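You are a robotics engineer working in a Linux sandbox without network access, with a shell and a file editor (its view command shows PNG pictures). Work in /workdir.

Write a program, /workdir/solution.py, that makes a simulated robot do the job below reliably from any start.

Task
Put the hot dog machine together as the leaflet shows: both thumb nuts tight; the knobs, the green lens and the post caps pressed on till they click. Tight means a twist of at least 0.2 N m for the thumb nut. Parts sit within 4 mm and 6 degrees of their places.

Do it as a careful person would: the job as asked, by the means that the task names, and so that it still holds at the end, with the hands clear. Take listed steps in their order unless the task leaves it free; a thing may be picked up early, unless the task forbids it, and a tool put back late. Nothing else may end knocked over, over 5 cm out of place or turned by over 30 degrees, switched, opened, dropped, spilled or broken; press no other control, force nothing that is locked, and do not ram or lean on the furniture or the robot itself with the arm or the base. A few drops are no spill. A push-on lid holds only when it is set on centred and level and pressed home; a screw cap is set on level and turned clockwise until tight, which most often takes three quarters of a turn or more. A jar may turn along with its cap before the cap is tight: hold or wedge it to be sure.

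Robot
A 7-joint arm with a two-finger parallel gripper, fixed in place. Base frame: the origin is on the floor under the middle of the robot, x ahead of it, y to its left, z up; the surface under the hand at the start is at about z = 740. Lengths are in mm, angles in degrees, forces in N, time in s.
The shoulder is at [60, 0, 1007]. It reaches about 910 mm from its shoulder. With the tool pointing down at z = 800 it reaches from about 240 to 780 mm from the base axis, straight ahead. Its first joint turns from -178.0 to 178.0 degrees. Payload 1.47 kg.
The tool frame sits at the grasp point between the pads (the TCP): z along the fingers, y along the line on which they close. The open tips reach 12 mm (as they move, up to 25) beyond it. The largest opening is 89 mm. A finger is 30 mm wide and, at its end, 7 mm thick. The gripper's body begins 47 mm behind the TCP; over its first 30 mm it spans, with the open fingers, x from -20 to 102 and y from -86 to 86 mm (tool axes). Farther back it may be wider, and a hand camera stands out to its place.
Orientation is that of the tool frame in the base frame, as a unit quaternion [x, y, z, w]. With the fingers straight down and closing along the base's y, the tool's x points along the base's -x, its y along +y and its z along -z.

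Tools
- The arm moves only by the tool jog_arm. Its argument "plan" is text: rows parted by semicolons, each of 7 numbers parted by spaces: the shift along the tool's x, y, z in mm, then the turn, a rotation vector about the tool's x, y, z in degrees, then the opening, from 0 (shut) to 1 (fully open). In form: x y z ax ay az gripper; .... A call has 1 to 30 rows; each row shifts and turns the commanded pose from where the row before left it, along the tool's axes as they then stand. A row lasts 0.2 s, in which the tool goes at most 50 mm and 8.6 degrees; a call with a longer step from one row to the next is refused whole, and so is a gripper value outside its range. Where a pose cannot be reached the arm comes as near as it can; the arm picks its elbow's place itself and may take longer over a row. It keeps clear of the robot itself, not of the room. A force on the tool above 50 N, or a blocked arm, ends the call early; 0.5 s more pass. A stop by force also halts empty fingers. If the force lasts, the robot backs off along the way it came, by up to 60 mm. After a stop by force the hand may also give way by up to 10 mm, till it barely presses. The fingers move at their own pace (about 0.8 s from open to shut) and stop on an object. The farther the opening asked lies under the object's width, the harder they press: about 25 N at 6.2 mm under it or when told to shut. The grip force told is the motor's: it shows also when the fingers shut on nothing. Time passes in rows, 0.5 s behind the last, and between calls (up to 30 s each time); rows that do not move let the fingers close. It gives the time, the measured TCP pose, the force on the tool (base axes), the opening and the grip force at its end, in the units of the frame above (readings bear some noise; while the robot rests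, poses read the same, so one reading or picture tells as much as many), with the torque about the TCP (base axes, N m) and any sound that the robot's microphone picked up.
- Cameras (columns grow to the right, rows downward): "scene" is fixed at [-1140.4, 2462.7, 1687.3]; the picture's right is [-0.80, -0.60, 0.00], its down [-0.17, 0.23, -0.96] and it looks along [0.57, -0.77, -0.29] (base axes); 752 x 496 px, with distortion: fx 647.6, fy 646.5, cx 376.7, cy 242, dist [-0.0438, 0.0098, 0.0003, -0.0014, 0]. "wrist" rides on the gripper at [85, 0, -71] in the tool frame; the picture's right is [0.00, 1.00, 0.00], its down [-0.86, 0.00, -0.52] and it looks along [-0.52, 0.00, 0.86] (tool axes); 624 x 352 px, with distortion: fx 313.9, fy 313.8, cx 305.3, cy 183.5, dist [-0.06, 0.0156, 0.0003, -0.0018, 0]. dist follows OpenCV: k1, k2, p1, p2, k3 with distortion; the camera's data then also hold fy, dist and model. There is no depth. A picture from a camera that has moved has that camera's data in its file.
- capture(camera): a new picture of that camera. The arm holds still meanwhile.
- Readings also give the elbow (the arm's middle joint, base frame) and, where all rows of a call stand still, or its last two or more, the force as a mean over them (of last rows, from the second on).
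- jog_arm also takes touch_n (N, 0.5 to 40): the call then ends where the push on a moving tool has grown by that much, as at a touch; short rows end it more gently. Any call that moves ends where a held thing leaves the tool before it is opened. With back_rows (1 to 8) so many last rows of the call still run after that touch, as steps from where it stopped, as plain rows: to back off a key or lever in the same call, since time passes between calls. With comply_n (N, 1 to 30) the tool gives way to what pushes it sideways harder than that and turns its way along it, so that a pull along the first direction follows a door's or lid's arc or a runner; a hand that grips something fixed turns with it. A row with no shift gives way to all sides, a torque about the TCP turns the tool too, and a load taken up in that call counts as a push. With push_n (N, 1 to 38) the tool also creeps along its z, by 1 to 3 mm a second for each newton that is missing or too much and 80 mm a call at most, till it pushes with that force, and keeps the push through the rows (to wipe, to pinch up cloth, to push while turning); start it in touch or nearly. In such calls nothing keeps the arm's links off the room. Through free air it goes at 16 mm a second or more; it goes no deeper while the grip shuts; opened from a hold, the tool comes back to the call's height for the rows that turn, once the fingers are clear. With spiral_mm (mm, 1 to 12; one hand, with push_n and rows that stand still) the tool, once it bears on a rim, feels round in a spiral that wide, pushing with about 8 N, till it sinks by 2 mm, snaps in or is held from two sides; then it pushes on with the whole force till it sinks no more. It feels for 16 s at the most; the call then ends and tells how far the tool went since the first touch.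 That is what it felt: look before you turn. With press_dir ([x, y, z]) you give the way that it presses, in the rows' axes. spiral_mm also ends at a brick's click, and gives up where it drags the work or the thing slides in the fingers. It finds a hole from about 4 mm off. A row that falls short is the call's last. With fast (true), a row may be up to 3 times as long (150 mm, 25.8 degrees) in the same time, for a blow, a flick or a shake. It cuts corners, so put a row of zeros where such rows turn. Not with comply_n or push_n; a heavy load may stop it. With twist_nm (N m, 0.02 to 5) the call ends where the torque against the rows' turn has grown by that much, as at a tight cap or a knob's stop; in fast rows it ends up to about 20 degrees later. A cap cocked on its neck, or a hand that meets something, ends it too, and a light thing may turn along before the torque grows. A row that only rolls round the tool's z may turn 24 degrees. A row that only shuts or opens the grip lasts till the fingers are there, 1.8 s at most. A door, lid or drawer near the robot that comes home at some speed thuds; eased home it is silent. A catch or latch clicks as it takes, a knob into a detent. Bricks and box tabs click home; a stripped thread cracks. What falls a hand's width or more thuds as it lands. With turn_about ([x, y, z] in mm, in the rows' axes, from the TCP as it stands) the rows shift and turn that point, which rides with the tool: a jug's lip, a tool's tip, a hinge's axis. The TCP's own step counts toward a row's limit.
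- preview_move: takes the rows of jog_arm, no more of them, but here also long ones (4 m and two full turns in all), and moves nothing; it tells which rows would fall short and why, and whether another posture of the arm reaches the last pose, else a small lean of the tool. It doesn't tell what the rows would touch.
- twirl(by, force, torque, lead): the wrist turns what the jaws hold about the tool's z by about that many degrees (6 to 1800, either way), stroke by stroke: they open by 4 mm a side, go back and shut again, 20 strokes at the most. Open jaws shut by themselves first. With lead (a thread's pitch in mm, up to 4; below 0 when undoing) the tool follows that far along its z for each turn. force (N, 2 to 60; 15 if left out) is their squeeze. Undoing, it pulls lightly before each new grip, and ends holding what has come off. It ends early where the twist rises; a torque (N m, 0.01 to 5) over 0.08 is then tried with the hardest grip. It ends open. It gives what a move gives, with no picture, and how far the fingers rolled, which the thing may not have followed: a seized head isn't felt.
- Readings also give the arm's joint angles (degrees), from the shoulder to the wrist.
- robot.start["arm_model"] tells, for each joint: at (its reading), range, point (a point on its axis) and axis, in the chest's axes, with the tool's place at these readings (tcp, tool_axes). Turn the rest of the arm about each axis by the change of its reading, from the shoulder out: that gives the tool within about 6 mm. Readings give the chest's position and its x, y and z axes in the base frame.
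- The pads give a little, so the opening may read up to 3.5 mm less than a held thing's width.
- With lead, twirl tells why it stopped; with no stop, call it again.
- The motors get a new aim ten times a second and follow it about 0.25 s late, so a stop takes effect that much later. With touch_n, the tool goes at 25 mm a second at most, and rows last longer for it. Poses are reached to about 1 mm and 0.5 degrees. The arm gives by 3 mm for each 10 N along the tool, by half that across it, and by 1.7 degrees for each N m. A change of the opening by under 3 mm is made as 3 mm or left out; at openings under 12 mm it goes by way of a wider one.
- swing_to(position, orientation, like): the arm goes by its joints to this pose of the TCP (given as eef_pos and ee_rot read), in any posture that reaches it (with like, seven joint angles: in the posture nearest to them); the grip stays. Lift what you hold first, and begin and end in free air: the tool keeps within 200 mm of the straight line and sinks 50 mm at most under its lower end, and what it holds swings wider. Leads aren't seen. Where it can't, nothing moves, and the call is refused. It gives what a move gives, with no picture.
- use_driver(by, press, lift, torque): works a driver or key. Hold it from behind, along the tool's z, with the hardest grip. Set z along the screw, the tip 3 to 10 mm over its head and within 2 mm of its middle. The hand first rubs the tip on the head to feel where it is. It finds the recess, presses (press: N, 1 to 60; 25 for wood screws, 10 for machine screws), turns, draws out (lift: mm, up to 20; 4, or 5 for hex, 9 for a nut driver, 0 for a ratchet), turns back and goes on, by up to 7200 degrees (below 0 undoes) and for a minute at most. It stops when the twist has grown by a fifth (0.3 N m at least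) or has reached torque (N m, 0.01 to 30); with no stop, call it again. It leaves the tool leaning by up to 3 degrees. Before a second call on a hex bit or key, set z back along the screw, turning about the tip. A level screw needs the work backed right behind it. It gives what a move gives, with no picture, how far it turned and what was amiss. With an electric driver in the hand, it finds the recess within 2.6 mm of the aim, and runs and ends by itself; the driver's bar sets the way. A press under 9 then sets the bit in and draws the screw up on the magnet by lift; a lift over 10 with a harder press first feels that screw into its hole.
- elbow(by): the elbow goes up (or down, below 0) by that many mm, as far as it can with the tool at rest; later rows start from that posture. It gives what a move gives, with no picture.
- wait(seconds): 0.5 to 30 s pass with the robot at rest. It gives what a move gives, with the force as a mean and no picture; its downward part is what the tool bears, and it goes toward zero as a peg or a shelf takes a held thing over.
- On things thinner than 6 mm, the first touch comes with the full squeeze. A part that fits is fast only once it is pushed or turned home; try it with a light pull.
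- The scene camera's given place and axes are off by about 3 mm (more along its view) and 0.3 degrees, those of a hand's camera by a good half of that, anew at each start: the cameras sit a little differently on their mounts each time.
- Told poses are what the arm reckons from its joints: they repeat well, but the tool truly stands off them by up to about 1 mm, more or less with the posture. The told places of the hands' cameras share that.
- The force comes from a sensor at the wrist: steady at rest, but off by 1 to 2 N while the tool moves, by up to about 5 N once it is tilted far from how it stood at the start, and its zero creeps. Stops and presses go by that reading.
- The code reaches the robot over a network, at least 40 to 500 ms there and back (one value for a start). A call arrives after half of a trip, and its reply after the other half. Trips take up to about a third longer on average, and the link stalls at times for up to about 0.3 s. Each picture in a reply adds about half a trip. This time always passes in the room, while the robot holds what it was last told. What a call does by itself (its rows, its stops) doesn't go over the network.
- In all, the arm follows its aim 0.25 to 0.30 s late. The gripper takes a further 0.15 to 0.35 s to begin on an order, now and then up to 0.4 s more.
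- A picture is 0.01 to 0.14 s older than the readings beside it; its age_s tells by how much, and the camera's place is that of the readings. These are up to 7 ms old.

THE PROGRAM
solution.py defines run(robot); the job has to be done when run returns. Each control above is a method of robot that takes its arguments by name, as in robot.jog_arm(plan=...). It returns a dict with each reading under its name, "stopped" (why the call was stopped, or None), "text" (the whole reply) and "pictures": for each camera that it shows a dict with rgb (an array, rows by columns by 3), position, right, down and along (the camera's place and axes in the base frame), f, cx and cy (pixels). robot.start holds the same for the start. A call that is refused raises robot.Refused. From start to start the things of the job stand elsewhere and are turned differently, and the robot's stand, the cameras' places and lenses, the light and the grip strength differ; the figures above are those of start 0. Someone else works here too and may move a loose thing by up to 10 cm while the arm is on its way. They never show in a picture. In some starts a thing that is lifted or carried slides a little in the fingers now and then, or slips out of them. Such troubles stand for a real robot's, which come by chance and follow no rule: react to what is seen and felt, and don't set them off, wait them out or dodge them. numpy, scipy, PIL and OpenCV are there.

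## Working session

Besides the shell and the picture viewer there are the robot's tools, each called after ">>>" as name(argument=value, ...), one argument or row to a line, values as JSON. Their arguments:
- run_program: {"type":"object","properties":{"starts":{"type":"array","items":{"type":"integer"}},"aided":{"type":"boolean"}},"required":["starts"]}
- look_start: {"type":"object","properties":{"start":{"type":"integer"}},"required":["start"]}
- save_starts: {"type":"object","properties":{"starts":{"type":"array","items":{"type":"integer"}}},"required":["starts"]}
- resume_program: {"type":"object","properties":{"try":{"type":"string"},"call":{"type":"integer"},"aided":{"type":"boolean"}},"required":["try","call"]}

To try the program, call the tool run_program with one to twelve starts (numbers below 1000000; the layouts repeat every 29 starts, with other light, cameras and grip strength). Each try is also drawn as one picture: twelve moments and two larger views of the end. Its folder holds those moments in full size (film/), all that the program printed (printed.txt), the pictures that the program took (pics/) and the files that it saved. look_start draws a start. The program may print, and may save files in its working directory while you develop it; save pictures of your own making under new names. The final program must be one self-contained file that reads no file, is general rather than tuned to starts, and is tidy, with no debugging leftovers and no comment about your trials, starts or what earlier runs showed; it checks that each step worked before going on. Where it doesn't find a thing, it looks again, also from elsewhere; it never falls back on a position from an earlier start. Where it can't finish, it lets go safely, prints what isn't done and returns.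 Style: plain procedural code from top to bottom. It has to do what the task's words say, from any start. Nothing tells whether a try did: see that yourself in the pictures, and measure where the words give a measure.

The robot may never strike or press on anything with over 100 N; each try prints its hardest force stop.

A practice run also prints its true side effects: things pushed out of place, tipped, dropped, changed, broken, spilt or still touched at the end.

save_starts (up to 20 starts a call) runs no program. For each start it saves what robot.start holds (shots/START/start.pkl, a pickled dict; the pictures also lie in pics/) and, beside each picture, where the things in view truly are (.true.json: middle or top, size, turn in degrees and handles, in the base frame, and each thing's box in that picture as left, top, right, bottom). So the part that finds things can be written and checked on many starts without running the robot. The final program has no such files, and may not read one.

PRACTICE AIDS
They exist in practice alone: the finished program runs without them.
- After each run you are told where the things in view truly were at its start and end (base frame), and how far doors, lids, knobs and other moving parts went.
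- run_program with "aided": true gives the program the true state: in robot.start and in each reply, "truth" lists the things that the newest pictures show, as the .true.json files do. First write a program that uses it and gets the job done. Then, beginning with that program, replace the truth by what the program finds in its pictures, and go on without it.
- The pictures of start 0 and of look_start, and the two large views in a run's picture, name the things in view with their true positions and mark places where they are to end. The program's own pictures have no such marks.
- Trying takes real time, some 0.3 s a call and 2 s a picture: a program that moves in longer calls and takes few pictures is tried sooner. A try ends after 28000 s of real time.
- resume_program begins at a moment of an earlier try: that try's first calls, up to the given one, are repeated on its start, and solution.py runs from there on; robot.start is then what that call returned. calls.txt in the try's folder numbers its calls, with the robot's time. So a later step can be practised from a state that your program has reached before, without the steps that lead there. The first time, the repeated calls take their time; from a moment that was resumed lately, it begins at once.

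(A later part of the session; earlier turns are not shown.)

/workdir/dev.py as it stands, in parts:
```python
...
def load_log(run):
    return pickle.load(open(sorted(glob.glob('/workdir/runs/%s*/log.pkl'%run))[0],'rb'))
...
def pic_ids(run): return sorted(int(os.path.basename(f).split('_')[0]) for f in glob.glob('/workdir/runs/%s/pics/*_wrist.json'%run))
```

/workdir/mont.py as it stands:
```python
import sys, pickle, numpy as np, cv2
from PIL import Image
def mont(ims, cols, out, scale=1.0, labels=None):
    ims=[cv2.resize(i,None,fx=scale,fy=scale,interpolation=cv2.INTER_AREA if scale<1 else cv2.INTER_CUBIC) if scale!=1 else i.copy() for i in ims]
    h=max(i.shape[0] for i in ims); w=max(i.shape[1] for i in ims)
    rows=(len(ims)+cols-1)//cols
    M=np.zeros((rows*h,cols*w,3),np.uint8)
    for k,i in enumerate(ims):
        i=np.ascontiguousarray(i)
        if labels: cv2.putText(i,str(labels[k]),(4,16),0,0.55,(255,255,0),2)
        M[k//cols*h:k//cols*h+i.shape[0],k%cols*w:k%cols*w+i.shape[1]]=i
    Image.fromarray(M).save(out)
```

```bash
cd /workdir; cat src/g_steps.py
```

```text
# ---------------------------------------------------------------- handling a part

# From how far back a long part is looked at before it is gripped.
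HOVER = {'roller': 150, 'tray': 120, 'strip': 80, 'cover': 90, 'pane': 110}
# Other poses that a part could be mistaken for from afar, in its own frame.
LIKENESSES = {'strip': [shift(-11.6), shift(11.6)], 'cover': [shift(y=14) @ turn(z=180)],
              'roller': [shift(z=12), shift(z=-12), turn(y=4), turn(y=-4)]}
# How well a long part has to fit a picture, since many of its edges still do after it has slid lengthwise.
CLEAR_FIT = {'tray': 0.55, 'cover': 0.5, 'strip': 0.45, 'post': 0.42}
CLICKING = ('lens', 'knob', 'cap')


def look_above(pose, kind):
    """A picture with the open hand drawn back from a grip pose."""
    return look_from(pose @ shift(z=-HOVER.get(kind, 60)), FULL_OPENING if kind in HOVER else 50)


def in_holder(part):
    return part.kind in HOLDER_SLOTS and part.square


def refit(view, part, start):
    """A loose part's pose by a new picture, and how well it fits there."""
    if in_holder(part):
        return best_fit([view], part, STANDING_SPREAD[part.kind], [start @ lean for lean in LEANS[part.kind]])
    return fit([view], part, [3, 3, 0, 0, 0, 1.5], start=start, pivot=shift(*middle_of(part.kind, start)))


def confirm(view, part, far, likenesses=()):
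    """Sets a loose part's pose by a new picture; raises if it does not lie as it was thought to."""
    pose, quality = refit(view, part, part.pose)
    least = CLEAR_FIT.get(part.kind, 0.3) if part.square and now.daring < 4 else 0.3
    if quality < least or apart(pose, part.pose) > far or any(refit(view, part, pose @ other)[1] > quality + 0.08 for other in likenesses):
        raise Mishap('the %s is not where it was' % part.kind)
    part.pose = pose


def pick_up(plan):
    part = plan.part
    confirm(look_above(part.pose @ plan.pick, part.kind), part, 12, [] if part.examined else LIKENESSES.get(part.kind, []))
    goal = part.pose @ plan.pick
    if in_holder(part):
        tip, upright = shift(z=tip_depth(plan.width)), frame(yaw=yaw_of(part.pose)) @ plan.pick
        goal = shift(*(goal @ tip)[:3, 3] - (upright @ tip)[:3, 3]) @ upright
    set_grip(plan.opening)
    travel(shift(z=34) @ goal)
    if feel_down(34, 6, 5):
        if tool_pose()[2, 3] > goal[2, 3] + 2.5:
            raise Mishap('the fingers met something beside the %s' % part.kind)
        move([shift(z=1) @ now.aim])
    if part.kind != 'roller' and not obscured(now.aim, part):
        confirm(take_view(), part, 5)
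    set_grip(0)
    if abs(now.reply['opening'] - plan.width) > 3.6:
        set_grip(plan.opening)
        raise Mishap('the fingers missed the %s' % part.kind)
    offset = step_between(tool_pose(), part.pose @ plan.pick) * [1, 0, 1, 0, 1, 0]
    now.held, now.width, now.grasp = part, plan.width, step_pose(offset) @ np.linalg.inv(plan.hand)
    now.origin = part.pose @ plan.pick @ np.linalg.inv(plan.hand)
    move([shift(z=16) @ now.aim], 8)


def holding(pose):
    """The tool's pose that puts the held part at a pose."""
    return pose @ np.linalg.inv(now.grasp)


def height_above(place):
    return (tool_pose() @ now.grasp)[2, 3] - place[2, 3]


def still_held():
    return abs(now.reply['opening'] - now.width) < 3.6


def check_hold():
    if not still_held():
        raise Mishap('the %s slipped out of the fingers' % now.held.kind)


def let_go(pose):
    """Opens the fingers as far as there is room, leaving the part at a pose, and draws them off."""
    part = now.held
    part.pose, now.held = pose, None
    gaps = [gap for gap in (4, 3) if clearance(now.aim, hand_points(now.width + 2 * gap), [part]) > 1
            and distance_to(SHAPES[part.kind], moved(np.linalg.inv(now.grasp), hand_points(now.width + 2 * gap))).min() > 2]
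    set_grip(now.width + 2 * max(gaps, default=2))
    top, from_under = moved(pose, skin_of(part.kind))[:, 2].max(), now.aim @ shift(z=-25 * now.aim[2, 1] ** 2)
    move([from_under, shift(z=max(top + 20 - TABLE - over_table(from_under, now.width), 10)) @ from_under], 12)


def set_down(pose):
    travel(holding(shift(z=22) @ pose))
    check_hold()
    feel_down(30, 3, 3)
    let_go(pose)


def has_entered(kind, height):
    return height < (ENTRY[kind] + ENTERED.get(kind, 0)) / 2


def see_held():
    """Sees how the held part sits in the fingers now, as it may have slid down or tipped."""
    view, part = take_view(), now.held
    pads = view.tool @ shift(z=tip_depth(now.width) - 8)
    starts = [shift(z=-slide) @ pads @ turn(y=tip) @ np.linalg.inv(pads) @ view.tool @ now.grasp for slide, tip in product((0, 4, 8), (0, -4, 4))]
    pose, quality = best_fit([view], part, [3, 0, 3, 0, 2, 0], starts, pivot=pads)
    if quality > 0.5:
        now.grasp = np.linalg.inv(view.tool) @ pose


def lower_into(place, kind):
    """Lowers the held part by touch, and feels round for the way in if it stops short."""
    part = now.held
    for spiral, twist in ((3, 0), (4, 5), (6, -5)):
        # The square foot of a post that has fallen may be turned a little more than was seen.
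        travel(holding(shift(z=ENTRY[kind] + 16) @ place @ turn(z=twist * (kind == 'post' and part.examined))))
        now.clicked = sank = False
        feel_down(ENTRY[kind] + 22, 5, 2)
        check_hold()
        if height_above(place) > ENTERED.get(kind, 0) + (12 if kind == 'tray' else 2.5):
            push_down(10, spiral_mm=spiral)
            sank = 'it sank' in str(now.reply['stopped'])
            check_hold()
        if has_entered(kind, height_above(place)) or (now.clicked and kind in CLICKING) or (sank and kind == 'strip'):
            return
        move([shift(z=14) @ now.aim], 8)
        if part.kind == 'post':
            see_held()
    raise Mishap('the %s did not go in' % part.kind)


def pressing_pose(part):
    """Where the shut finger tips rest on top of the part; for a click, the hand stands as upright as it can there."""
    x = moved(np.linalg.inv(part.pose), now.aim[:3, 3] + tip_depth(0) * now.aim[:3, 2])[0]
    spot = {'cover': (45, 0, 23), 'strip': (24 * np.sign(x), 0, 28), 'lens': (0, 0, 14.3)}.get(part.kind, (0, 0, bounds(part.kind)[1][2]))
    upright = downward(yaw_of(now.aim))
    for share in (0, 0.5, 1) if part.kind in CLICKING else (1,):
        axes = upright @ turn(*share * step_between(upright, now.aim)[3:])
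        press = shift(*moved(part.pose, np.array(spot))) @ axes @ shift(np.clip(200 * axes[2, 0], -13, 13), 0, -tip_depth(0))
        if in_reach(press, 8) and clearance(press, hand_points(0), [part]) > 2:
            break
    return press


def press_on(part):
    """Feels with the shut fingers whether the part sits as deep as it should, and presses it if it has to click or stands high."""
    press = pressing_pose(part)
    set_grip(0)
    for force in (30, 38) if part.kind in CLICKING else (None, 12):
        move([shift(z=ENTERED.get(part.kind, 0) + 9) @ press], 15)
        touched = feel_down(ENTERED.get(part.kind, 0) + 14, 4, 2)
        if touched and force:
            push_down(force)
            if part.kind in CLICKING and not now.clicked:
                push_down(force, np.array(now.reply['contact_force']) * [0.15, 0.15, 0])
        excess = tool_pose()[2, 3] - press[2, 3]
        move([shift(z=20) @ press], 15)
        if touched and abs(excess) < 2.6 and (now.clicked or part.kind not in CLICKING):
            return
    raise Mishap('the %s does not sit right' % part.kind)


def screw_tight(nut):
    """Spins the nut down its stud till the wrist has felt it take well over the twist that is asked."""
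    side, turned = bearing(nut.pose[:3, 3]), 0

    def over_nut(height):
        return shift(*nut.pose[:3, 3] + [0, 0, height]) @ downward(side) @ shift(z=-tip_depth(26))

    travel(over_nut(32))
    set_grip(35)
    for _ in range(14):
        move([over_nut(3 + max(ENTERED['nut'] - turned / 360, 0))], 10)
        now.reply = now.robot.twirl(by=720 if turned < 2000 else 240, force=20, torque=0.3 if turned < 2700 else 0.25, lead=1.0)
        now.aim, tight = tool_pose(), 'torque asked' in str(now.reply['stopped'])
        turned += float(now.reply['fingers rolled'])
        set_grip(35)
        unwind()
        if tight:
            move([over_nut(32)], 12)
            return
    raise Mishap('the nut did not get tight')


def view_post(post, tool):
    """Sees how a post in the machine leans, with the hand turned like the tool pose; gives the picture."""
    view = look_above(shift(*top_of(post) - tool[:3, 3]) @ tool, 'post')
    post.pose, _ = fit([view], post, [0.3, 0.3, 0, 2, 2, 0], near=top_of(post))
    return view


def top_of(post):
    return moved(post.pose, np.array([0, 0, 150]))


def find_groove(middle, sideways, heights, end):
    """Lets one corner of the pane into its post's groove by short trials; tells whether it went in."""
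    def hold_pane(height):
        heights[end] = height
        slopes = np.degrees([heights[1] - heights[0], sideways[0] - sideways[1]]) / 296
        move([holding(middle @ shift(6 * end - 3, np.mean(sideways), np.mean(heights)) @ turn(0, *slopes))], 5)
        return np.array(now.reply['moment']) @ middle[:3, 1]

    for sideways[end] in (0, 0.8, -0.8, 1.6, -1.6, 2.4, -2.4, 0.4, -0.4, 1.2, -1.2, 3.2, -3.2):
        at_rest = hold_pane(3)
        if all(abs(hold_pane(height) - at_rest) < 0.08 for height in (0, -1.5, -3, -4.5, -6)):
            return True
        hold_pane(3)
    return False


def lower_pane(place, tops):
    """Feels for the posts' tops with the pane's edge, then lets it into the grooves, one corner after the other."""
    travel(holding(shift(z=ENTRY['pane'] + 16) @ place))
    tops = sorted(tops, key=lambda top: -top @ place[:3, 0])
    middle = frame(*np.mean(tops, 0), np.degrees(np.arctan2(*(tops[0] - tops[1])[1::-1])))
    for _ in range(3):
        move([holding(middle @ shift(0, 4.5, 14))], 10)
        if feel_down(24, 6, 2):
            now.grasp = now.grasp @ step_pose(step_between(tool_pose() @ now.grasp, middle) * [0, 0, 1, 0, 1, 0])
            move([shift(z=7) @ now.aim])
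            sideways, heights = [0, 0], [3, 9]
            if all(find_groove(middle, sideways, heights, end) for end in (0, 1)):
                move([middle @ shift(-3) @ np.linalg.inv(middle) @ now.aim], 3)
                feel_down(ENTRY['pane'], 6, 4)
        check_hold()
        if height_above(place) < 8:
            return
        move([shift(z=20 - height_above(middle)) @ now.aim], 10)
    raise Mishap('the pane did not go into the grooves')


def sits_on(part, place):
    """Whether a small part is on its pin already; it may be fast there, and must not be pulled."""
    return part.kind in ROUND and tilt_of(part.pose) < 15 and apart(part.pose, place) < 5 and has_entered(part.kind, part.pose[2, 3] - place[2, 3])


def fit_part(plan):
    """Takes a part to its place, makes it fast and checks it there."""
    part, place = plan.part, plan.place
    posts = [thing for thing in now.things if thing.kind == 'post' and thing.done]
    if part.kind == 'pane':
        for post in posts:
            view_post(post, place @ plan.hand)
    if part.kind == 'cap':
        post = min(posts, key=lambda post: apart(post.pose, place))
        view_post(post, place @ plan.hand)
        place = shift(*(top_of(post) - place[:3, 3]) * [1, 1, 0]) @ place
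    if sits_on(part, place):
        part.pose = place
        travel(shift(z=40) @ place @ plan.hand)
    else:
        pick_up(plan)
        if part.kind == 'pane':
            lower_pane(place, [top_of(post) for post in posts])
        else:
            lower_into(place, part.kind)
        let_go(place)
    if part.kind == 'nut':
        screw_tight(part)
    press_on(part)


def looks_right(plan, place):
    """Sees what can't be felt: whether the tray lies in the middle of its well, and a post's groove faces the other post."""
    part = plan.part
    if part.kind == 'tray':
        part.pose, _ = refit(look_above(plan.place @ plan.hand, 'tray'), part, plan.place)
        return apart(part.pose, place) < 2 + 0.4 * now.daring
    if part.kind == 'post':
        part.pose = plan.place @ turn(z=groove_turn(part, [view_post(part, downward(bearing(place[:3, 3])))], 90))
        return np.allclose(part.pose, place)
    return True


def plan_stroke(part, spot, heading, length):
    """How the shut fingers can push a part at a spot along a heading: the cost, the pose to start from and the stroke."""
    way, poses = turn(z=heading)[:3, 0], []
    for side, pitch in product(range(0, 360, 90), (0, 15, 30, 45, -30, -45)):
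        pose = shift(*spot) @ downward(heading + side, pitch) @ shift(z=-tip_depth(0))
        pose = shift(z=spot[2] - TABLE - over_table(pose, 0)) @ pose
        while distance_to(SHAPES[part.kind], moved(np.linalg.inv(part.pose) @ pose, hand_points(0))).min() < 6:
            pose = shift(*-3 * way) @ pose
        if all(in_reach(later) and clearance(later, hand_points(0), [part]) > 1 for later in (shift(*s * length * way) @ pose for s in (0.5, 1))):
            poses.append(pose)
    best = best_pose(poses, part, 0, (0,), 1)
    return best and (best[0], best[1], length * way)


def plan_sweep(cover):
    """A stroke that sweeps a cover upright which has keeled over on the table."""
    heights = moved(cover.pose, skin_of('cover'))[:, 2]
    if cover.kind != 'cover' or not 25 < tilt_of(cover.pose) < 110 or heights.min() > TABLE + 4:
        return None
    heading = np.degrees(np.arctan2(-cover.pose[1, 2], -cover.pose[0, 2]))
    if clearance(shift(*25 * turn(z=heading)[:3, 0]) @ cover.pose, skin_of('cover'), [cover]) > 0:
        return plan_stroke(cover, np.r_[middle_of('cover', cover.pose)[:2], heights.max() - 5], heading, 42)


def cornered(part, plan):
    """Whether the fingers can't get round a part that was seen from near by; after several mishaps, a tight way counts as none."""
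    room = clearance(part.pose @ plan.pick, hand_points(plan.opening), [part]) if plan else -1
    return part.examined and part.kind != 'pane' and room < now.chance.uniform(0, 3) * max(now.daring - 2, 0)


def plan_shove(part):
    """A stroke that pushes a part out of a corner where the fingers can't get round it."""
    middle, skin, options = middle_of(part.kind, part.pose), moved(part.pose, skin_of(part.kind)), []
    reach, hand = skin[np.linalg.norm(skin - middle, axis=1).argmax()] - middle, hand_points(40)
    sides = np.degrees(np.arctan2(reach[1], reach[0])) + np.arange(0, 360, 30 if part.kind in ROUND else 180)
    for heading in range(0, 360, 15):
        way = turn(z=heading)[:3, 0]
        if within_table(middle + 60 * way) > 0 and all(clearance(shift(*length * way + [0, 0, 3]), skin, [part]) > 0 for length in (15, 30, 45)):
            room = sum(max(clearance(shift(*middle + length * way + [0, 0, 25]) @ downward(side), hand, [part]) for side in sides) for length in (40, 80))
            for share in (0,) if part.kind in ROUND else (0, -0.6, 0.6):
                spot = middle + share * reach
                spot[2] = skin[np.linalg.norm((skin - spot)[:, :2], axis=1) < 20, 2].min() + 3
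                if stroke := plan_stroke(part, spot, heading, 46):
                    options.append((stroke[0] - room + 10 * abs(share), *stroke[1:]))
    return min(options, key=lambda option: option[0], default=None)


def push_along(start, stroke):
    go_to(shift(z=40) @ start)
    set_grip(0)
    if not feel_down(40, 6, 5):
        follow([shift(*stroke) @ now.aim], 4, touch_n=8)
    move([shift(z=40) @ now.aim], 15)


# ---------------------------------------------------------------- the job

def back_off():
    """After a mishap: frees the arm, finds out whether the part is still held, and draws the hand up."""
    stuck, cramped = 'out of reach' in now.reply['text'], in_own_way()
    if cramped:
        now.reply = now.robot.elbow(by=-80)
    if now.held:
        set_grip(0)
        now.held.pose = tool_pose() @ now.grasp
        now.held = now.held if still_held() else None
    follow([drawn_in(shift(z=25) @ now.aim)], 10)
    if cramped or (stuck and not now.held):
        straighten()


def put_back():
    """Sets the held part down where it came from, or on the free patch if that was no good place."""
    part = now.held
    if in_holder(part):
        lower_into(now.origin, 'holder')
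        let_go(now.origin)
    else:
        put = None if part.square else best_put(part, np.linalg.inv(now.grasp), now.width, table_spots(part.kind, tilts_for(part)[0]), True)
        set_down(put[1] if put else now.origin)
    return True


def find_again():
    """Empties the hand and sees where the part that was being handled lies now."""
    if now.held:
        put_back()
    part, now.target = now.target, None
    now.things = [thing for thing in now.things if thing is not part]
    now.lost[part.kind] = middle_of(part.kind, part.pose)
    search(part.kind)


def cheapest(plans):
    return min(filter(None, plans), key=lambda plan: plan.cost, default=None)


def do_step(kind, place):
    """Puts a part of the kind in its place, or else makes one easier to take; tells whether the place is filled."""
    if now.target:
        find_again()
    if not loose(kind) and not persist(4, search, kind):
        raise Lost('no %s was found' % kind)
    parts = [part for part in loose(kind) if part.examined] or loose(kind)
    if now.free_patch is None:
        now.free_patch = frame(*parts[0].pose[:2, 3], TABLE, yaw_of(parts[0].pose))
    as_it_lies = kind in ('tray', 'roller', 'post') and now.chance.uniform(2, 8) > now.daring
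    ready = [part for part in parts if part.square or as_it_lies or sits_on(part, place)]
    fitting = cheapest(plan_fitting(part, place) for part in ready)
    plan = fitting or cheapest(map(plan_setting_down, parts))
    part = now.target = plan.part if plan else parts[0]
    if fitting:
        fit_part(plan)
        part.done, part.square, part.examined, now.target = looks_right(plan, place), True, True, None
    elif stroke := plan_sweep(part) or (cornered(part, plan) and plan_shove(part)):
        push_along(*stroke[1:])
    elif plan:
        pick_up(plan)
        set_down(plan.place)
    else:
        raise Mishap('there is no way to grip the %s' % kind)
    return part.done


def persist(tries, action, *arguments):
    """Repeats an action, each time a little differently, till it tells that it is done."""
    for attempt in range(tries):
        now.daring = min(attempt, 5)
        try:
            if action(*arguments):
                return True
        except Mishap as mishap:
            print('Trouble:', mishap)
            back_off()
    return False


def run(robot):
    now.robot, now.reply, now.grip, now.clicked, now.chance = robot, robot.start, FULL_OPENING, False, np.random.default_rng(0)
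    now.aim, now.held, now.target, now.free_patch, now.lost = tool_pose(), None, None, None, {}
    steps = places()
    try:
        if persist(4, survey):
            while steps and persist(16, do_step, steps[0][0], now.machine.pose @ steps[0][1]):
                steps.pop(0)
    except (Lost, robot.Refused) as trouble:
        print('Trouble:', trouble)
    if now.held and not persist(2, put_back) and feel_down(400, 3, 5) and not in_own_way():
        set_grip(now.width + 6)
    follow([drawn_in(shift(z=1100 - now.aim[2, 3]) @ now.aim)])
    print('Not done: ' + ', '.join(kind for kind, _ in steps) if steps else 'The hot dog machine is put together.')
```

```bash
cd /workdir; cat sh.py | head -50; cat nt.sh; sed -n 1,200p runs/054_start273/notes.txt | sed -n 70,100p | cut -c1-220
```

```text
from dev import *
a=sys.argv[1:];raw='raw' in a;cols=2;sc=1.5
idx=[]
for x in a[1:]:
    if x=='raw':continue
    if x.startswith('c='): cols=int(x[2:])
    elif x.startswith('s='): sc=float(x[2:])
    elif x.isdigit(): idx.append(int(x))
    else: idx.append(x)
show(a[0],idx,cols,sc,raw=raw)
#!/bin/bash
# nt.sh RUN [grep pattern]
sed -E 's/stopped in row/row/; s/the force on the tool changed by as much as was asked; the commanded p[a-z]*/TOUCH/; s/it sank and bears again, or is held from two sides; the commanded pose i/SANK/; s/the tool went since the first touch/went/; s/ jog_arm//; s/ \{\} / /; s/  +/ /g' /workdir/runs/$1/notes.txt | grep -E "${2:-.}" | cut -c1-${3:-190}
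262  686    feel_down True excess -0.2
263  688 == roller at [397. 202. 764.] cost 10.5 open 31 roll -34 -81 lean 0 0 fit_part
267  701   fit refit roller v65 [ 1.8 -0.8  0.   0.   0.  -0.1] q0.72
272  711   held 23.7 F [-0.2, -0.8, -2.4]
274  720    feel_down True [ 0.7  0.6  6.   0.3 -0.6 -0.1]
275  720    . jog_arm {'push_n': 10, 'spiral_mm': 3} stopped in row 8: it sank and bears again, or is held from two sides; the commanded pose i  {'the tool went since the first touch': [0.7, 4.6, -6.1]} F [0.4, -0.7, -1.
275  732    push_down None [-5.1  0.9 -0.1 -0.6  0.7 -0.7]
280  740    feel_down True excess -0.1
281  742 == roller at [400. 248. 764.] cost 15.1 open 31 roll -40 -83 lean 0 10 fit_part
287  760   fit refit roller v66 [ 2.   1.2  0.   0.   0.  -0.8] q0.54
292  770   held 23.9 F [0.1, -0.9, -2.4]
294  779    feel_down True [ 0.2 -1.4 10.  -0.  -0.1 -0.3]
295  779    . jog_arm {'push_n': 10, 'spiral_mm': 3}   {'the tool went since the first touch': [-0.2, -1.6, -0.5]} F [8.2, 0.1, 2.9] M [-0.01, -0.04, -0.25] open 23.7
295  797    push_down None [ 1.5 -0.3  5.4 -0.1  0.4 -0.6]
300  805    feel_down True excess 8.1
303  808    feel_down True excess 8.0
304  808    . jog_arm {'push_n': 12}   {} F [4.8, -1.6, 11.6] M [-0.05, 0.08, 0.08] open 0.0
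304  811    push_down None excess 6.3
305  812 !! MISHAP the roller does not sit right tool [395. -64. 883.] open 0.0
327  888  examine roller [391. -63. 838.] v70 False q0.42
330  897   straighten look_round [ 380.  -89. 1047.] [-16. -29.   1. 131.   0.  78.  97.] -> [-6. -2. -9. 93. -0. 89.  0.]
359  974  examine roller [387. -67. 841.] v82 False q0.40
367  997  examine roller [227. -22. 752.] v85 False q0.33
375 1019  examine roller [227. -22. 752.] v88 False q0.33
375 1019 == roller at [405. 334. 764.] cost 19.5 open 34 roll -51 -83 lean 10 10 fit_part
379 1048   fit refit roller v91 [ 2.1 -0.2  0.   0.   0.   0. ] q0.74
384 1058   held 23.7 F [0.7, -0.7, -2.6]
389 1070    feel_down True [ 0.1 -0.6 30.2  0.7  0.2 -0.2]
390 1070    . jog_arm {'push_n': 10, 'spiral_mm': 3} stopped in row 8: it sank and bears again, or is held from two sides; the commanded pose i  {'the tool went since the first touch': [3.6, -4.4, -14.5]} F [1.7, -0.7, -
390 1084    push_down None [ 4.1  7.1 16.   0.1  1.1 -0.7]
393 1088    feel_down True [ 0.3 -1.8 20.4  0.  -0.4  0.1]
```

```bash
cd /workdir; cat src/f_survey.py; cat src/e_plan.py
```

```text
# ---------------------------------------------------------------- looking round

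def camera_pose(spot, side, pitch):
    return shift(*spot) @ downward(side, pitch) @ shift(*-CAMERA[:3, 3])


def look_from(pose, opening=FULL_OPENING):
    """A picture from the pose, or from as much higher as leaves the hand room."""
    while clearance(drawn_in(pose), hand_points(opening)) < 10:
        pose = shift(z=10) @ pose
    go_to(drawn_in(pose))
    if now.grip != opening:
        set_grip(opening)
    return take_view()


def varied(amount):
    """Nothing at first; after mishaps, a growing share of the amount, either way."""
    return now.chance.uniform(-amount, amount) * now.daring / 5


def look_at(spot, distance):
    """Pictures of a spot from above and from two sides."""
    views = []
    for side, pitch in ((100, 0), (0, 22), (-100, 0)):
        side += bearing(spot) + varied(40)
        views.append(look_from(camera_pose(spot - distance * (downward(side, pitch) @ turn(y=-22))[:3, 2], side, pitch)))
    return views


def look_round(angles, radius, pitch):
    """Pictures from high above, on an arc round the shoulder."""
    if now.aim[2, 3] < 1100:
        straighten()
    set_grip(FULL_OPENING)
    views = []
    for angle in np.add(angles, varied(13)):
        pose = camera_pose(moved(frame(*SHOULDER[:2], 1230, angle), np.array([radius - abs(varied(160)), 0, 0])), angle, pitch)
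        if not swing(pose):
            travel(pose)
        views.append(take_view())
    return views


def look_over_table():
    return look_round(now.ahead + np.array([42, 0, -42]), 470, 16) + look_round(now.ahead + np.arange(-65, 66, 26), 620, 28)


def table_chart(views, sought=None):
    return chart(views, moved(frame(*SHOULDER, now.ahead), np.array([400, 0, 0])), 900, 4, sought)


def look_over_machine():
    """Pictures of the machine from several sides and heights."""
    machine, views = now.machine.pose, []
    for side, pitch, out in ((90, 14, 50), (0, 8, 100), (-90, 14, 50)):
        spot = moved(frame(*machine[:2, 3], 1100, now.ahead + side), np.array([out, 0, 0]))
        views.append(look_from(camera_pose(spot, now.ahead + side, pitch)))
    along = yaw_of(machine)
    for x, y, side, pitch in ((-150, -60, along + 180, 0), (-150, -20, now.ahead, 14), (150, -20, now.ahead, 14), (190, -60, along, 14)):
        pose = camera_pose(moved(machine, np.array([x, y, 250.0])), side, pitch)
        if in_reach(pose, 4) and clearance(pose, hand_points(FULL_OPENING)) > 10:
            views.append(look_from(pose))
    return views


def find_machine():
    views = []
    for angles in ((-30, 30), (75, -75), (-120, 120)):
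        views += look_round(angles, 450, 16)
        now.table_colour = np.median([view.image[:100] for view in views], (0, 1, 2))
        for score, pose in islice(candidates(chart(views, SHOULDER, 750, 6), LOOKS['machine']), 1):
            if score > 0.2:
                now.machine = new_thing('machine', pose)
                now.things.append(now.machine)
                now.machine.pose, _ = fit(views, now.machine, flat_spread('machine', 8), (9, 7, 5, 3, 2))
                now.ahead = bearing(pose[:3, 3]) + (yaw_of(now.machine.pose) - bearing(pose[:3, 3])) % 180 - 90
                return
    raise Mishap('the machine was not found')


def groove_turn(post, views, step):
    """By how many steps the groove, a dark slot in a post's bright top, is turned from where it was thought to be."""
    slot = np.array([list(product((2.5, 4, 5.5, 7), (-2, -1, 0, 1, 2), [150]))])
    return min(range(0, 360, step), key=lambda angle: sum(sample(view.image, project(view, moved(post.pose @ turn(z=angle), slot))).mean() for view in views))


def fit_standing(views, kind, pose):
    """The pose near the given one at which a post or the pane fits the pictures, mostly by its top, and how well it does."""
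    top = moved(pose, bounds(kind)[1] * [0, 0, 1])
    return best_fit(views, new_thing(kind, pose), STANDING_SPREAD[kind], [pose @ lean for lean in LEANS[kind]], near=top)


def examine_standing(kind, pose, step):
    """Sees from near by whether a post or the pane stands at a pose, turned by some steps, and adds it to the known ones if so."""
    thing = new_thing(kind, pose)
    now.things.append(thing)
    views = look_at(moved(pose, bounds(kind)[1] * [0, 0, 1]), 200)
    now.things.pop()
    thing.pose, quality = fit_standing(views, kind, pose)
    if kind == 'post':
        thing.pose, quality = fit_standing(views, kind, thing.pose @ turn(z=groove_turn(thing, views, step)))
    if quality > 0.55 - 0.04 * now.daring:
        thing.examined = True
        now.things.append(thing)
    return thing.examined


def find_standing(area, kind):
    """Looks where the pictures suggest that a post or the pane stands upright, in a slot or free; tells whether one does."""
    find_holder(area)
    slots = holder_slots(kind) + [now.machine.pose @ place for other, place in places() if other == kind]
    options = [(pose, 90, 0.05) for pose in slots] + [(pose, 2, 0) for pose in (upright_posts(area) if kind == 'post' else ())]
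    hints = [(fit_standing(area.views, kind, pose)[1] + bonus, pose, step) for pose, step, bonus in options
             if all(other.kind != kind or apart(other.pose, pose) > 20 for other in now.things)]
    least = 0.58 - 0.04 * now.daring if kind == 'post' else 0
    return any(examine_standing(kind, pose, step) for hint, pose, step in sorted(hints, key=lambda option: -option[0])[:2] if hint > least)


def holder_slots(kind):
    return [thing.pose @ slot for thing in now.things if thing.kind == 'holder' for slot in HOLDER_SLOTS[kind]]


def missing(kind):
    return sum(other == kind for other, _ in places()) - sum(thing.kind == kind for thing in now.things)


def find_holder(area):
    """Finds the holder of the posts and the pane, and forgets where it stood before."""
    if find(area, 'holder', 1):
        now.things = [thing for thing in now.things[:-1] if thing.kind != 'holder'] + now.things[-1:]


def find_leaflet(area):
    for score, pose in islice((option for option in candidates(area, LOOKS['leaflet']) if not overlaps(new_thing('leaflet', option[1]))), 1):
        if score > 0.12:
            sheet, _ = fit(area.views, new_thing('sheet', pose @ turn(x=-29.3)), flat_spread('sheet', 10), (14, 10, 7, 5, 3, 2), pivot=pose)
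            now.things.append(new_thing('leaflet', sheet @ turn(x=29.3)))


def survey():
    """Finds the machine, the camera's true place on its mount, and all that stands on the table."""
    now.things, now.mount = [new_thing('stand', frame(*SHOULDER[:2], TABLE))], np.eye(4)
    find_machine()
    views = look_over_table()
    now.machine.pose, _ = fit(views, now.machine, flat_spread('machine'), mount_spread=MOUNT_SPREAD)
    spots = moved(frame(*now.machine.pose[:3, 3], now.ahead), np.array(list(product(range(-60, 380, 20), range(-500, 500, 20), [0]))))
    shown = [(view, spots[in_sight(view, spots)]) for view in views]
    now.table_colour = np.median(np.vstack([sample(view.image, project(view, seen)[None])[0] for view, seen in shown if len(seen)]), 0)
    area = table_chart(views)
    find_leaflet(area)
    racks = (new_thing('rack', pose) for _, pose in candidates(area, LOOKS['rack']))
    now.things += islice((rack for rack in racks if not overlaps(rack)), 1)
    find_holder(area)
    for thing in [new_thing(kind, pose) for kind in HOLDER_SLOTS for pose in holder_slots(kind)]:
        thing.pose, quality = fit(views, thing, STANDING_SPREAD[thing.kind])
        if quality > 0.15:
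            now.things.append(thing)
    for kind in ('tray', 'roller', 'strip', 'cover') + ROUND:
        find(table_chart(views, kind), kind, missing(kind), (0, 12) if kind == 'roller' else (0,))
    now.outline = cv2.convexHull(np.vstack([moved(thing.pose, skin_of(thing.kind))[:, :2] for thing in now.things[1:]]).astype(np.float32))
    now.machine.pose, quality = fit(views + look_over_machine(), now.machine, flat_spread('machine'), (5, 4, 3, 2, 1.5, 1.5),
                                    mount_spread=MOUNT_SPREAD)
    if quality < 0.5:
        raise Mishap('the machine was not seen clearly')
    return True


def examine(kind, middle):
    """Sees from near by how a part lies round a middle, and adds it to the known ones if it is there."""
    views = look_at(middle[:3, 3], 160 + np.linalg.norm(np.subtract(*bounds(kind))) / 2)
    quality, part = settle(views, kind, middle)
    if quality < 0.6 - 0.035 * now.daring:
        return False
    if kind == 'post' and abs(part.pose[2, 2]) > 0.05:
        spins = [part.pose @ turn(z=spin) for spin in (0, 22, 45, 67)]
        part.pose, _ = best_fit(views, part, [0, 0, 1, 0, 0, 10], spins, windows=(3, 2, 1.5), near=part.pose[:3, 3])
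        part.square = False
    part.examined = True
    now.things.append(part)
    return True


def look_for(kind, spot):
    """Looks for a missing part round a spot, or else all over the table; tells whether it was found."""
    area = table_chart(look_over_table(), kind) if spot is None else chart(look_at(np.r_[spot[:2], TABLE + 30], 380), spot, 300, 3, kind)
    if kind in HOLDER_SLOTS and find_standing(area, kind):
        return True
    return kind in LIES and any(examine(kind, middle) for middle in islice(sift(area, kind, spot), 3))


def search(kind):
    """Looks for a missing part at the spot where one of its kind was lost, then round it, then all over the table."""
    spot = now.lost.get(kind)
    if spot is not None and kind in ROUND and spot[2] > TABLE + 50 and examine(kind, shift(*spot)):
        return True
    return (spot is not None and look_for(kind, spot)) or look_for(kind, None)


def loose(kind):
    return [thing for thing in now.things if thing.kind == kind and not thing.done]


# ---------------------------------------------------------------- grips

# Where a part is gripped: its width there, the middle of the grip in the part's frame, and how the hand is turned in that frame.
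ACROSS, BACK_ACROSS, LENGTHWISE, BY_FACES = (0, 0, 0), (0, 0, 180), (0, 0, 90), (90, 0, 0)
SITES = {
    'tray': [(12, (0, 0, 16), ACROSS)],
    'strip': [(12, (x, 0, 21), ACROSS) for x in (24, -24)],
    'roller': [(24, (x, 0, 0), ACROSS) for x in (0, 25, -25)],
    'cover': [(42, (0, 7, 18), way) for way in (ACROSS, BACK_ACROSS)],
    'nut': [(25.4, (0, 0, 9.2), ACROSS)],
    'lens': [(16, (0, 0, 5.4), ACROSS)],
    'knob': [(33.6, (0, 0, 7.2), ACROSS)],
    'post': [(18, (0, 0, 130), way) for way in (ACROSS, BACK_ACROSS)],
    'pane': [(4, (0, 0, 92), ACROSS)],
    'cap': [(25, (0, 0, 7.2), ACROSS)],
}
# More sites, which only serve to bring a part into the open or to set it upright.
SPARE_SITES = {
    'strip': [(12, (x, 0, 19), ACROSS) for x in (56, -56)] + [(24.4, (x, 0, 22), LENGTHWISE) for x in (18, -18, 54, -54)]
             + [(28, (x, 0, 14), BY_FACES) for x in (18, -18, 54, -54)],
    'roller': [(24, (x, 0, 0), ACROSS) for x in (50, -50)],
    'cover': [(42, (x, 7, 18), way) for x in (55, -55) for way in (ACROSS, BACK_ACROSS)]
             + [(23, (x, -2.7, 11.5), BY_FACES) for x in (0, 55, -55)] + [(22.5, (x, -2.7, 9), ACROSS) for x in (0, 55, -55)],
    'post': [(18, (0, 0, z), ACROSS) for z in (70, 50, 36, 130)],
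    'nut': [(14.4, (0, 0, 7.2), BY_FACES)],
    'lens': [(14, (0, 0, 7), BY_FACES)],
    'knob': [(20, (0, 0, 10), BY_FACES)],
    'cap': [(16.2, (0, 0, 8.1), BY_FACES)],
}
FALLEN_POST_SITES = [(18, (0, 0, z), ACROSS) for z in (90, 110)]
# How high above its seat a part first meets the machine or the holder, and how high it stands once it has found its way in.
ENTRY = {'tray': 26, 'strip': 10, 'roller': 12, 'cover': 36, 'nut': 13, 'lens': 9, 'knob': 12, 'post': 22, 'pane': 124, 'cap': 11, 'holder': 22}
ENTERED = {'cover': 4.5, 'nut': 6, 'knob': 4, 'lens': 4, 'cap': 2.5}
PAD = np.stack(np.meshgrid(np.arange(-12.5, 13), [1], np.arange(-30, -2)), -1).reshape(-1, 3)


def same_turns(part):
    """The turns that leave a part as it was; which way the groove of a lying post faces is not known."""
    step = 15 if part.kind in ROUND else {'cover': 360, 'post': 360 if part.square else 90}.get(part.kind, 180)
    return [turn(z=angle) @ turn(x=roll) for angle in range(0, 360, step) for roll in ((0, -10, 10, -20, 20) if part.kind == 'roller' else (0,))]


@lru_cache(None)
def grips_at(kind, site, pitch):
    """The grips on a site at one pitch: their cost, the tool's pose in the part's frame, and the gaps that leave the part free."""
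    (width, spot, way), grips = site, []
    pads = [PAD * [1, s * (width / 2 - 0.35), 1] + [0, 0, tip_depth(width)] for s in (-1, 1)]
    for bite, aside in product((8, 6.7, 5.4, 3.6, 2, 0.5), (0, 9, -9)):
        hand = shift(*spot) @ turn(*way) @ downward(0, pitch) @ shift(aside, 0, bite - tip_depth(width))
        area = min((distance_to(SHAPES[kind], moved(hand, pad)) < 0).sum() for pad in pads)
        gaps = [gap for gap in (8, 5, 3.5, 2.2) if area > 9 and distance_to(SHAPES[kind], moved(hand, hand_points(width + 2 * gap))).min() > 0.5]
        if gaps:
            grips.append((70 / area ** 0.5 + 0.7 * (8 - bite) + abs(aside) / 4 + abs(spot[0]) / 5, hand, gaps))
    return grips


def obscured(tool, part):
    """Whether another thing stands between the camera and what is between the fingers."""
    ends = np.array([(tool @ CAMERA)[:3, 3], (tool @ shift(z=20))[:3, 3]])
    for thing in now.things:
        local = moved(np.linalg.inv(thing.pose), ends)
        near = (local.max(0) > bounds(thing.kind)[0]).all() and (local.min(0) < bounds(thing.kind)[1]).all()
        if near and thing is not part and thing.kind not in ('rack', 'holder') and hidden(SHAPES[thing.kind], local[1:], local[0])[0]:
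            return True
    return False


def best_pose(poses, part, width, gaps, floor, load=np.zeros((0, 3))):
    """Of the poses, the handiest for the hand opened round the part: its cost, the pose and the opening."""
    ranked = [((wrist_roll(pose) / 130) ** 2 + lean_of(pose) / 4 + 5 * obscured(pose, part) + now.chance.uniform(0, now.daring), pose)
              for pose in poses if lean_of(pose) < 62 and in_reach(pose, 4) and over_table(pose, width) > floor]
    best = None
    for (cost, pose), gap in product(sorted(ranked, key=lambda option: option[0]), gaps):
        cost += 10 / (gap + 0.5) - 10 / (max(gaps) + 0.5)
        if not best or cost + 1 < best[0]:
            room = clearance(pose, np.vstack([hand_points(width + 2 * gap), load]), [part])
            cost += (9 + 4 * now.daring) / (1 + max(room, 0))
            if room > 0.3 and (not best or cost < best[0]):
                best = cost, pose, width + 2 * gap
    return best


def best_put(part, hand, width, targets, on_table):
    """The handiest of the targets for a part in this grip: its cost and the part's pose."""
    rise = shift(z=ENTERED.get(part.kind, 0) + 1.5)
    load = moved(np.linalg.inv(hand), skin_of(part.kind) if on_table else np.zeros((0, 3)))
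    put = best_pose([rise @ target @ hand for target in targets], part, width, (1.5,), -3, load)
    return put and (put[0], np.linalg.inv(rise) @ put[1] @ np.linalg.inv(hand))


def plan_grip(part, targets, on_table):
    """The handiest grip that suits both the part where it lies and one of the targets."""
    picks, options, best = [part.pose @ same for same in same_turns(part)], [], None
    sites = (FALLEN_POST_SITES if part.kind == 'post' and not part.square else SITES[part.kind]) + SPARE_SITES.get(part.kind, []) * on_table
    dislikes = now.chance.uniform(0, 2 * now.daring, len(sites))
    for (site, dislike), pitch in product(zip(sites, dislikes), np.arange(-180, 180, 7.5)):
        hand = turn(*site[2]) @ downward(0, pitch)
        leans = [min(lean_of(pose @ hand) for pose in poses) for poses in (picks, targets)]
        if leans[0] < 54 and leans[1] < (61 if on_table or tilt_of(part.pose) > 45 else 31):
            options += [(cost + dislike + sum(leans) / 4, cost + dislike, site[0], hand, gaps) for cost, hand, gaps in grips_at(part.kind, site, pitch)]
    for least, cost, width, hand, gaps in sorted(options, key=lambda option: option[0]):
        if best and least + 5 > best.cost:
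            break
        pick = best_pose([pose @ hand for pose in picks], part, width, gaps, 1.2)
        put = pick and best_put(part, hand, width, targets, on_table)
        if put and (not best or cost + pick[0] + put[0] < best.cost):
            best = SimpleNamespace(cost=cost + pick[0] + put[0], part=part, width=width, opening=pick[2], hand=hand,
                                   pick=np.linalg.inv(part.pose) @ pick[1], place=put[1])
    return best


def plan_fitting(part, place):
    """A plan that takes a part to its place; a post had better not be carried across the machine."""
    plan = plan_grip(part, [place @ same for same in same_turns(part)], False)
    if plan and part.kind == 'post':
        plan.cost += apart(part.pose, place) / 20
    return plan


def table_spots(kind, tilts):
    """Poses for a part on the patch of table that the tray has left free."""
    centre = shift(*-np.mean(bounds(kind), 0))
    return [resting(kind, now.free_patch @ frame(x, 0, 0, angle) @ (turn(x=tilt) if kind in ('strip', 'cover') else turn(y=tilt)) @ centre)
            for x, angle, tilt in product((0, -50, 50), range(0, 360, 30), tilts)]


def tilts_for(part):
    """The tilts to set a part down with, the best first: it falls upright from the small ones, and the others are a step toward that."""
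    if part.kind == 'post' or (part.kind in ROUND and tilt_of(part.pose) > 115):
        return [(90, -90), (100, -100), (180,)][:2 + (part.kind != 'post')]
    more = {'strip': [(12, -12), (90, -90)], 'cover': [(37,), (90,), (121,), (-45,), (180,)], 'roller': [], 'tray': []}
    return [(0,)] + more.get(part.kind, [(12, -12), (24, -24), (90, -90)])


def plan_setting_down(part):
    """A plan that brings the part into the open, and nearer to upright."""
    return next(filter(None, (plan_grip(part, table_spots(part.kind, tilts), True) for tilts in tilts_for(part))), None)


def places():
    """Where the parts belong in the machine's frame, in the order of the leaflet."""
    return ([('tray', frame(z=50))]
            + [('strip', frame(s * 135.3, 0, 75, 90)) for s in (-1, 1)]
            + [('roller', frame(0, y, 95)) for y in range(-72, 73, 36)]
            + [('cover', frame(s * 150.6, 0, 85, s * 90)) for s in (-1, 1)]
            + [('nut', frame(s * 150.6, 0, 108)) for s in (-1, 1)]
            + [('lens', frame(0, -138, 54))]
            + [('knob', frame(s * 60, -138, 57)) for s in (-1, 1)]
            + [('post', frame(s * 148, -113, 55, 90 + s * 90)) for s in (-1, 1)]
            + [('pane', frame(0, -113, 81))]
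            + [('cap', frame(s * 148, -113, 196.4)) for s in (-1, 1)])
```

```bash
cd /workdir; python3 - <<'E'
from dev import *
L=load_log('054_start273')
print(type(L), len(L))
print(pic_ids('054_start273') if False else '')
E
grep -n "def " dev.py; ls runs/054_start273 | head; ls runs/054_start273/film
```

```text
<class 'list'> 205

6:def reset():
8:def tpose(st):
11:def from_truth(t):
17:def survey_logs():
28:def overlay(view,things,scale=2,crop=None):
35:def load_log(run):
37:def restore(l):
48:def show(run,idx,cols=2,scale=1.5,out='/workdir/tmp/a.png',raw=False):
54:def layout_truth(s):
62:def full_truth(name,th):
64:def pic_view(run,i,opening=89.0):
69:def pic_ids(run): return sorted(int(os.path.basename(f).split('_')[0]) for f in glob.glob('/workdir/runs/%s/pics/*_wrist.json'%run))
calls.txt
film
film.png
log.pkl
notes.txt
pics
printed.txt
solution.py
00_0s.png
01_88s.png
02_159s.png
03_255s.png
04_411s.png
05_709s.png
06_1019s.png
07_1345s.png
08_1673s.png
09_2102s.png
10_2617s.png
11_3212s.png
```

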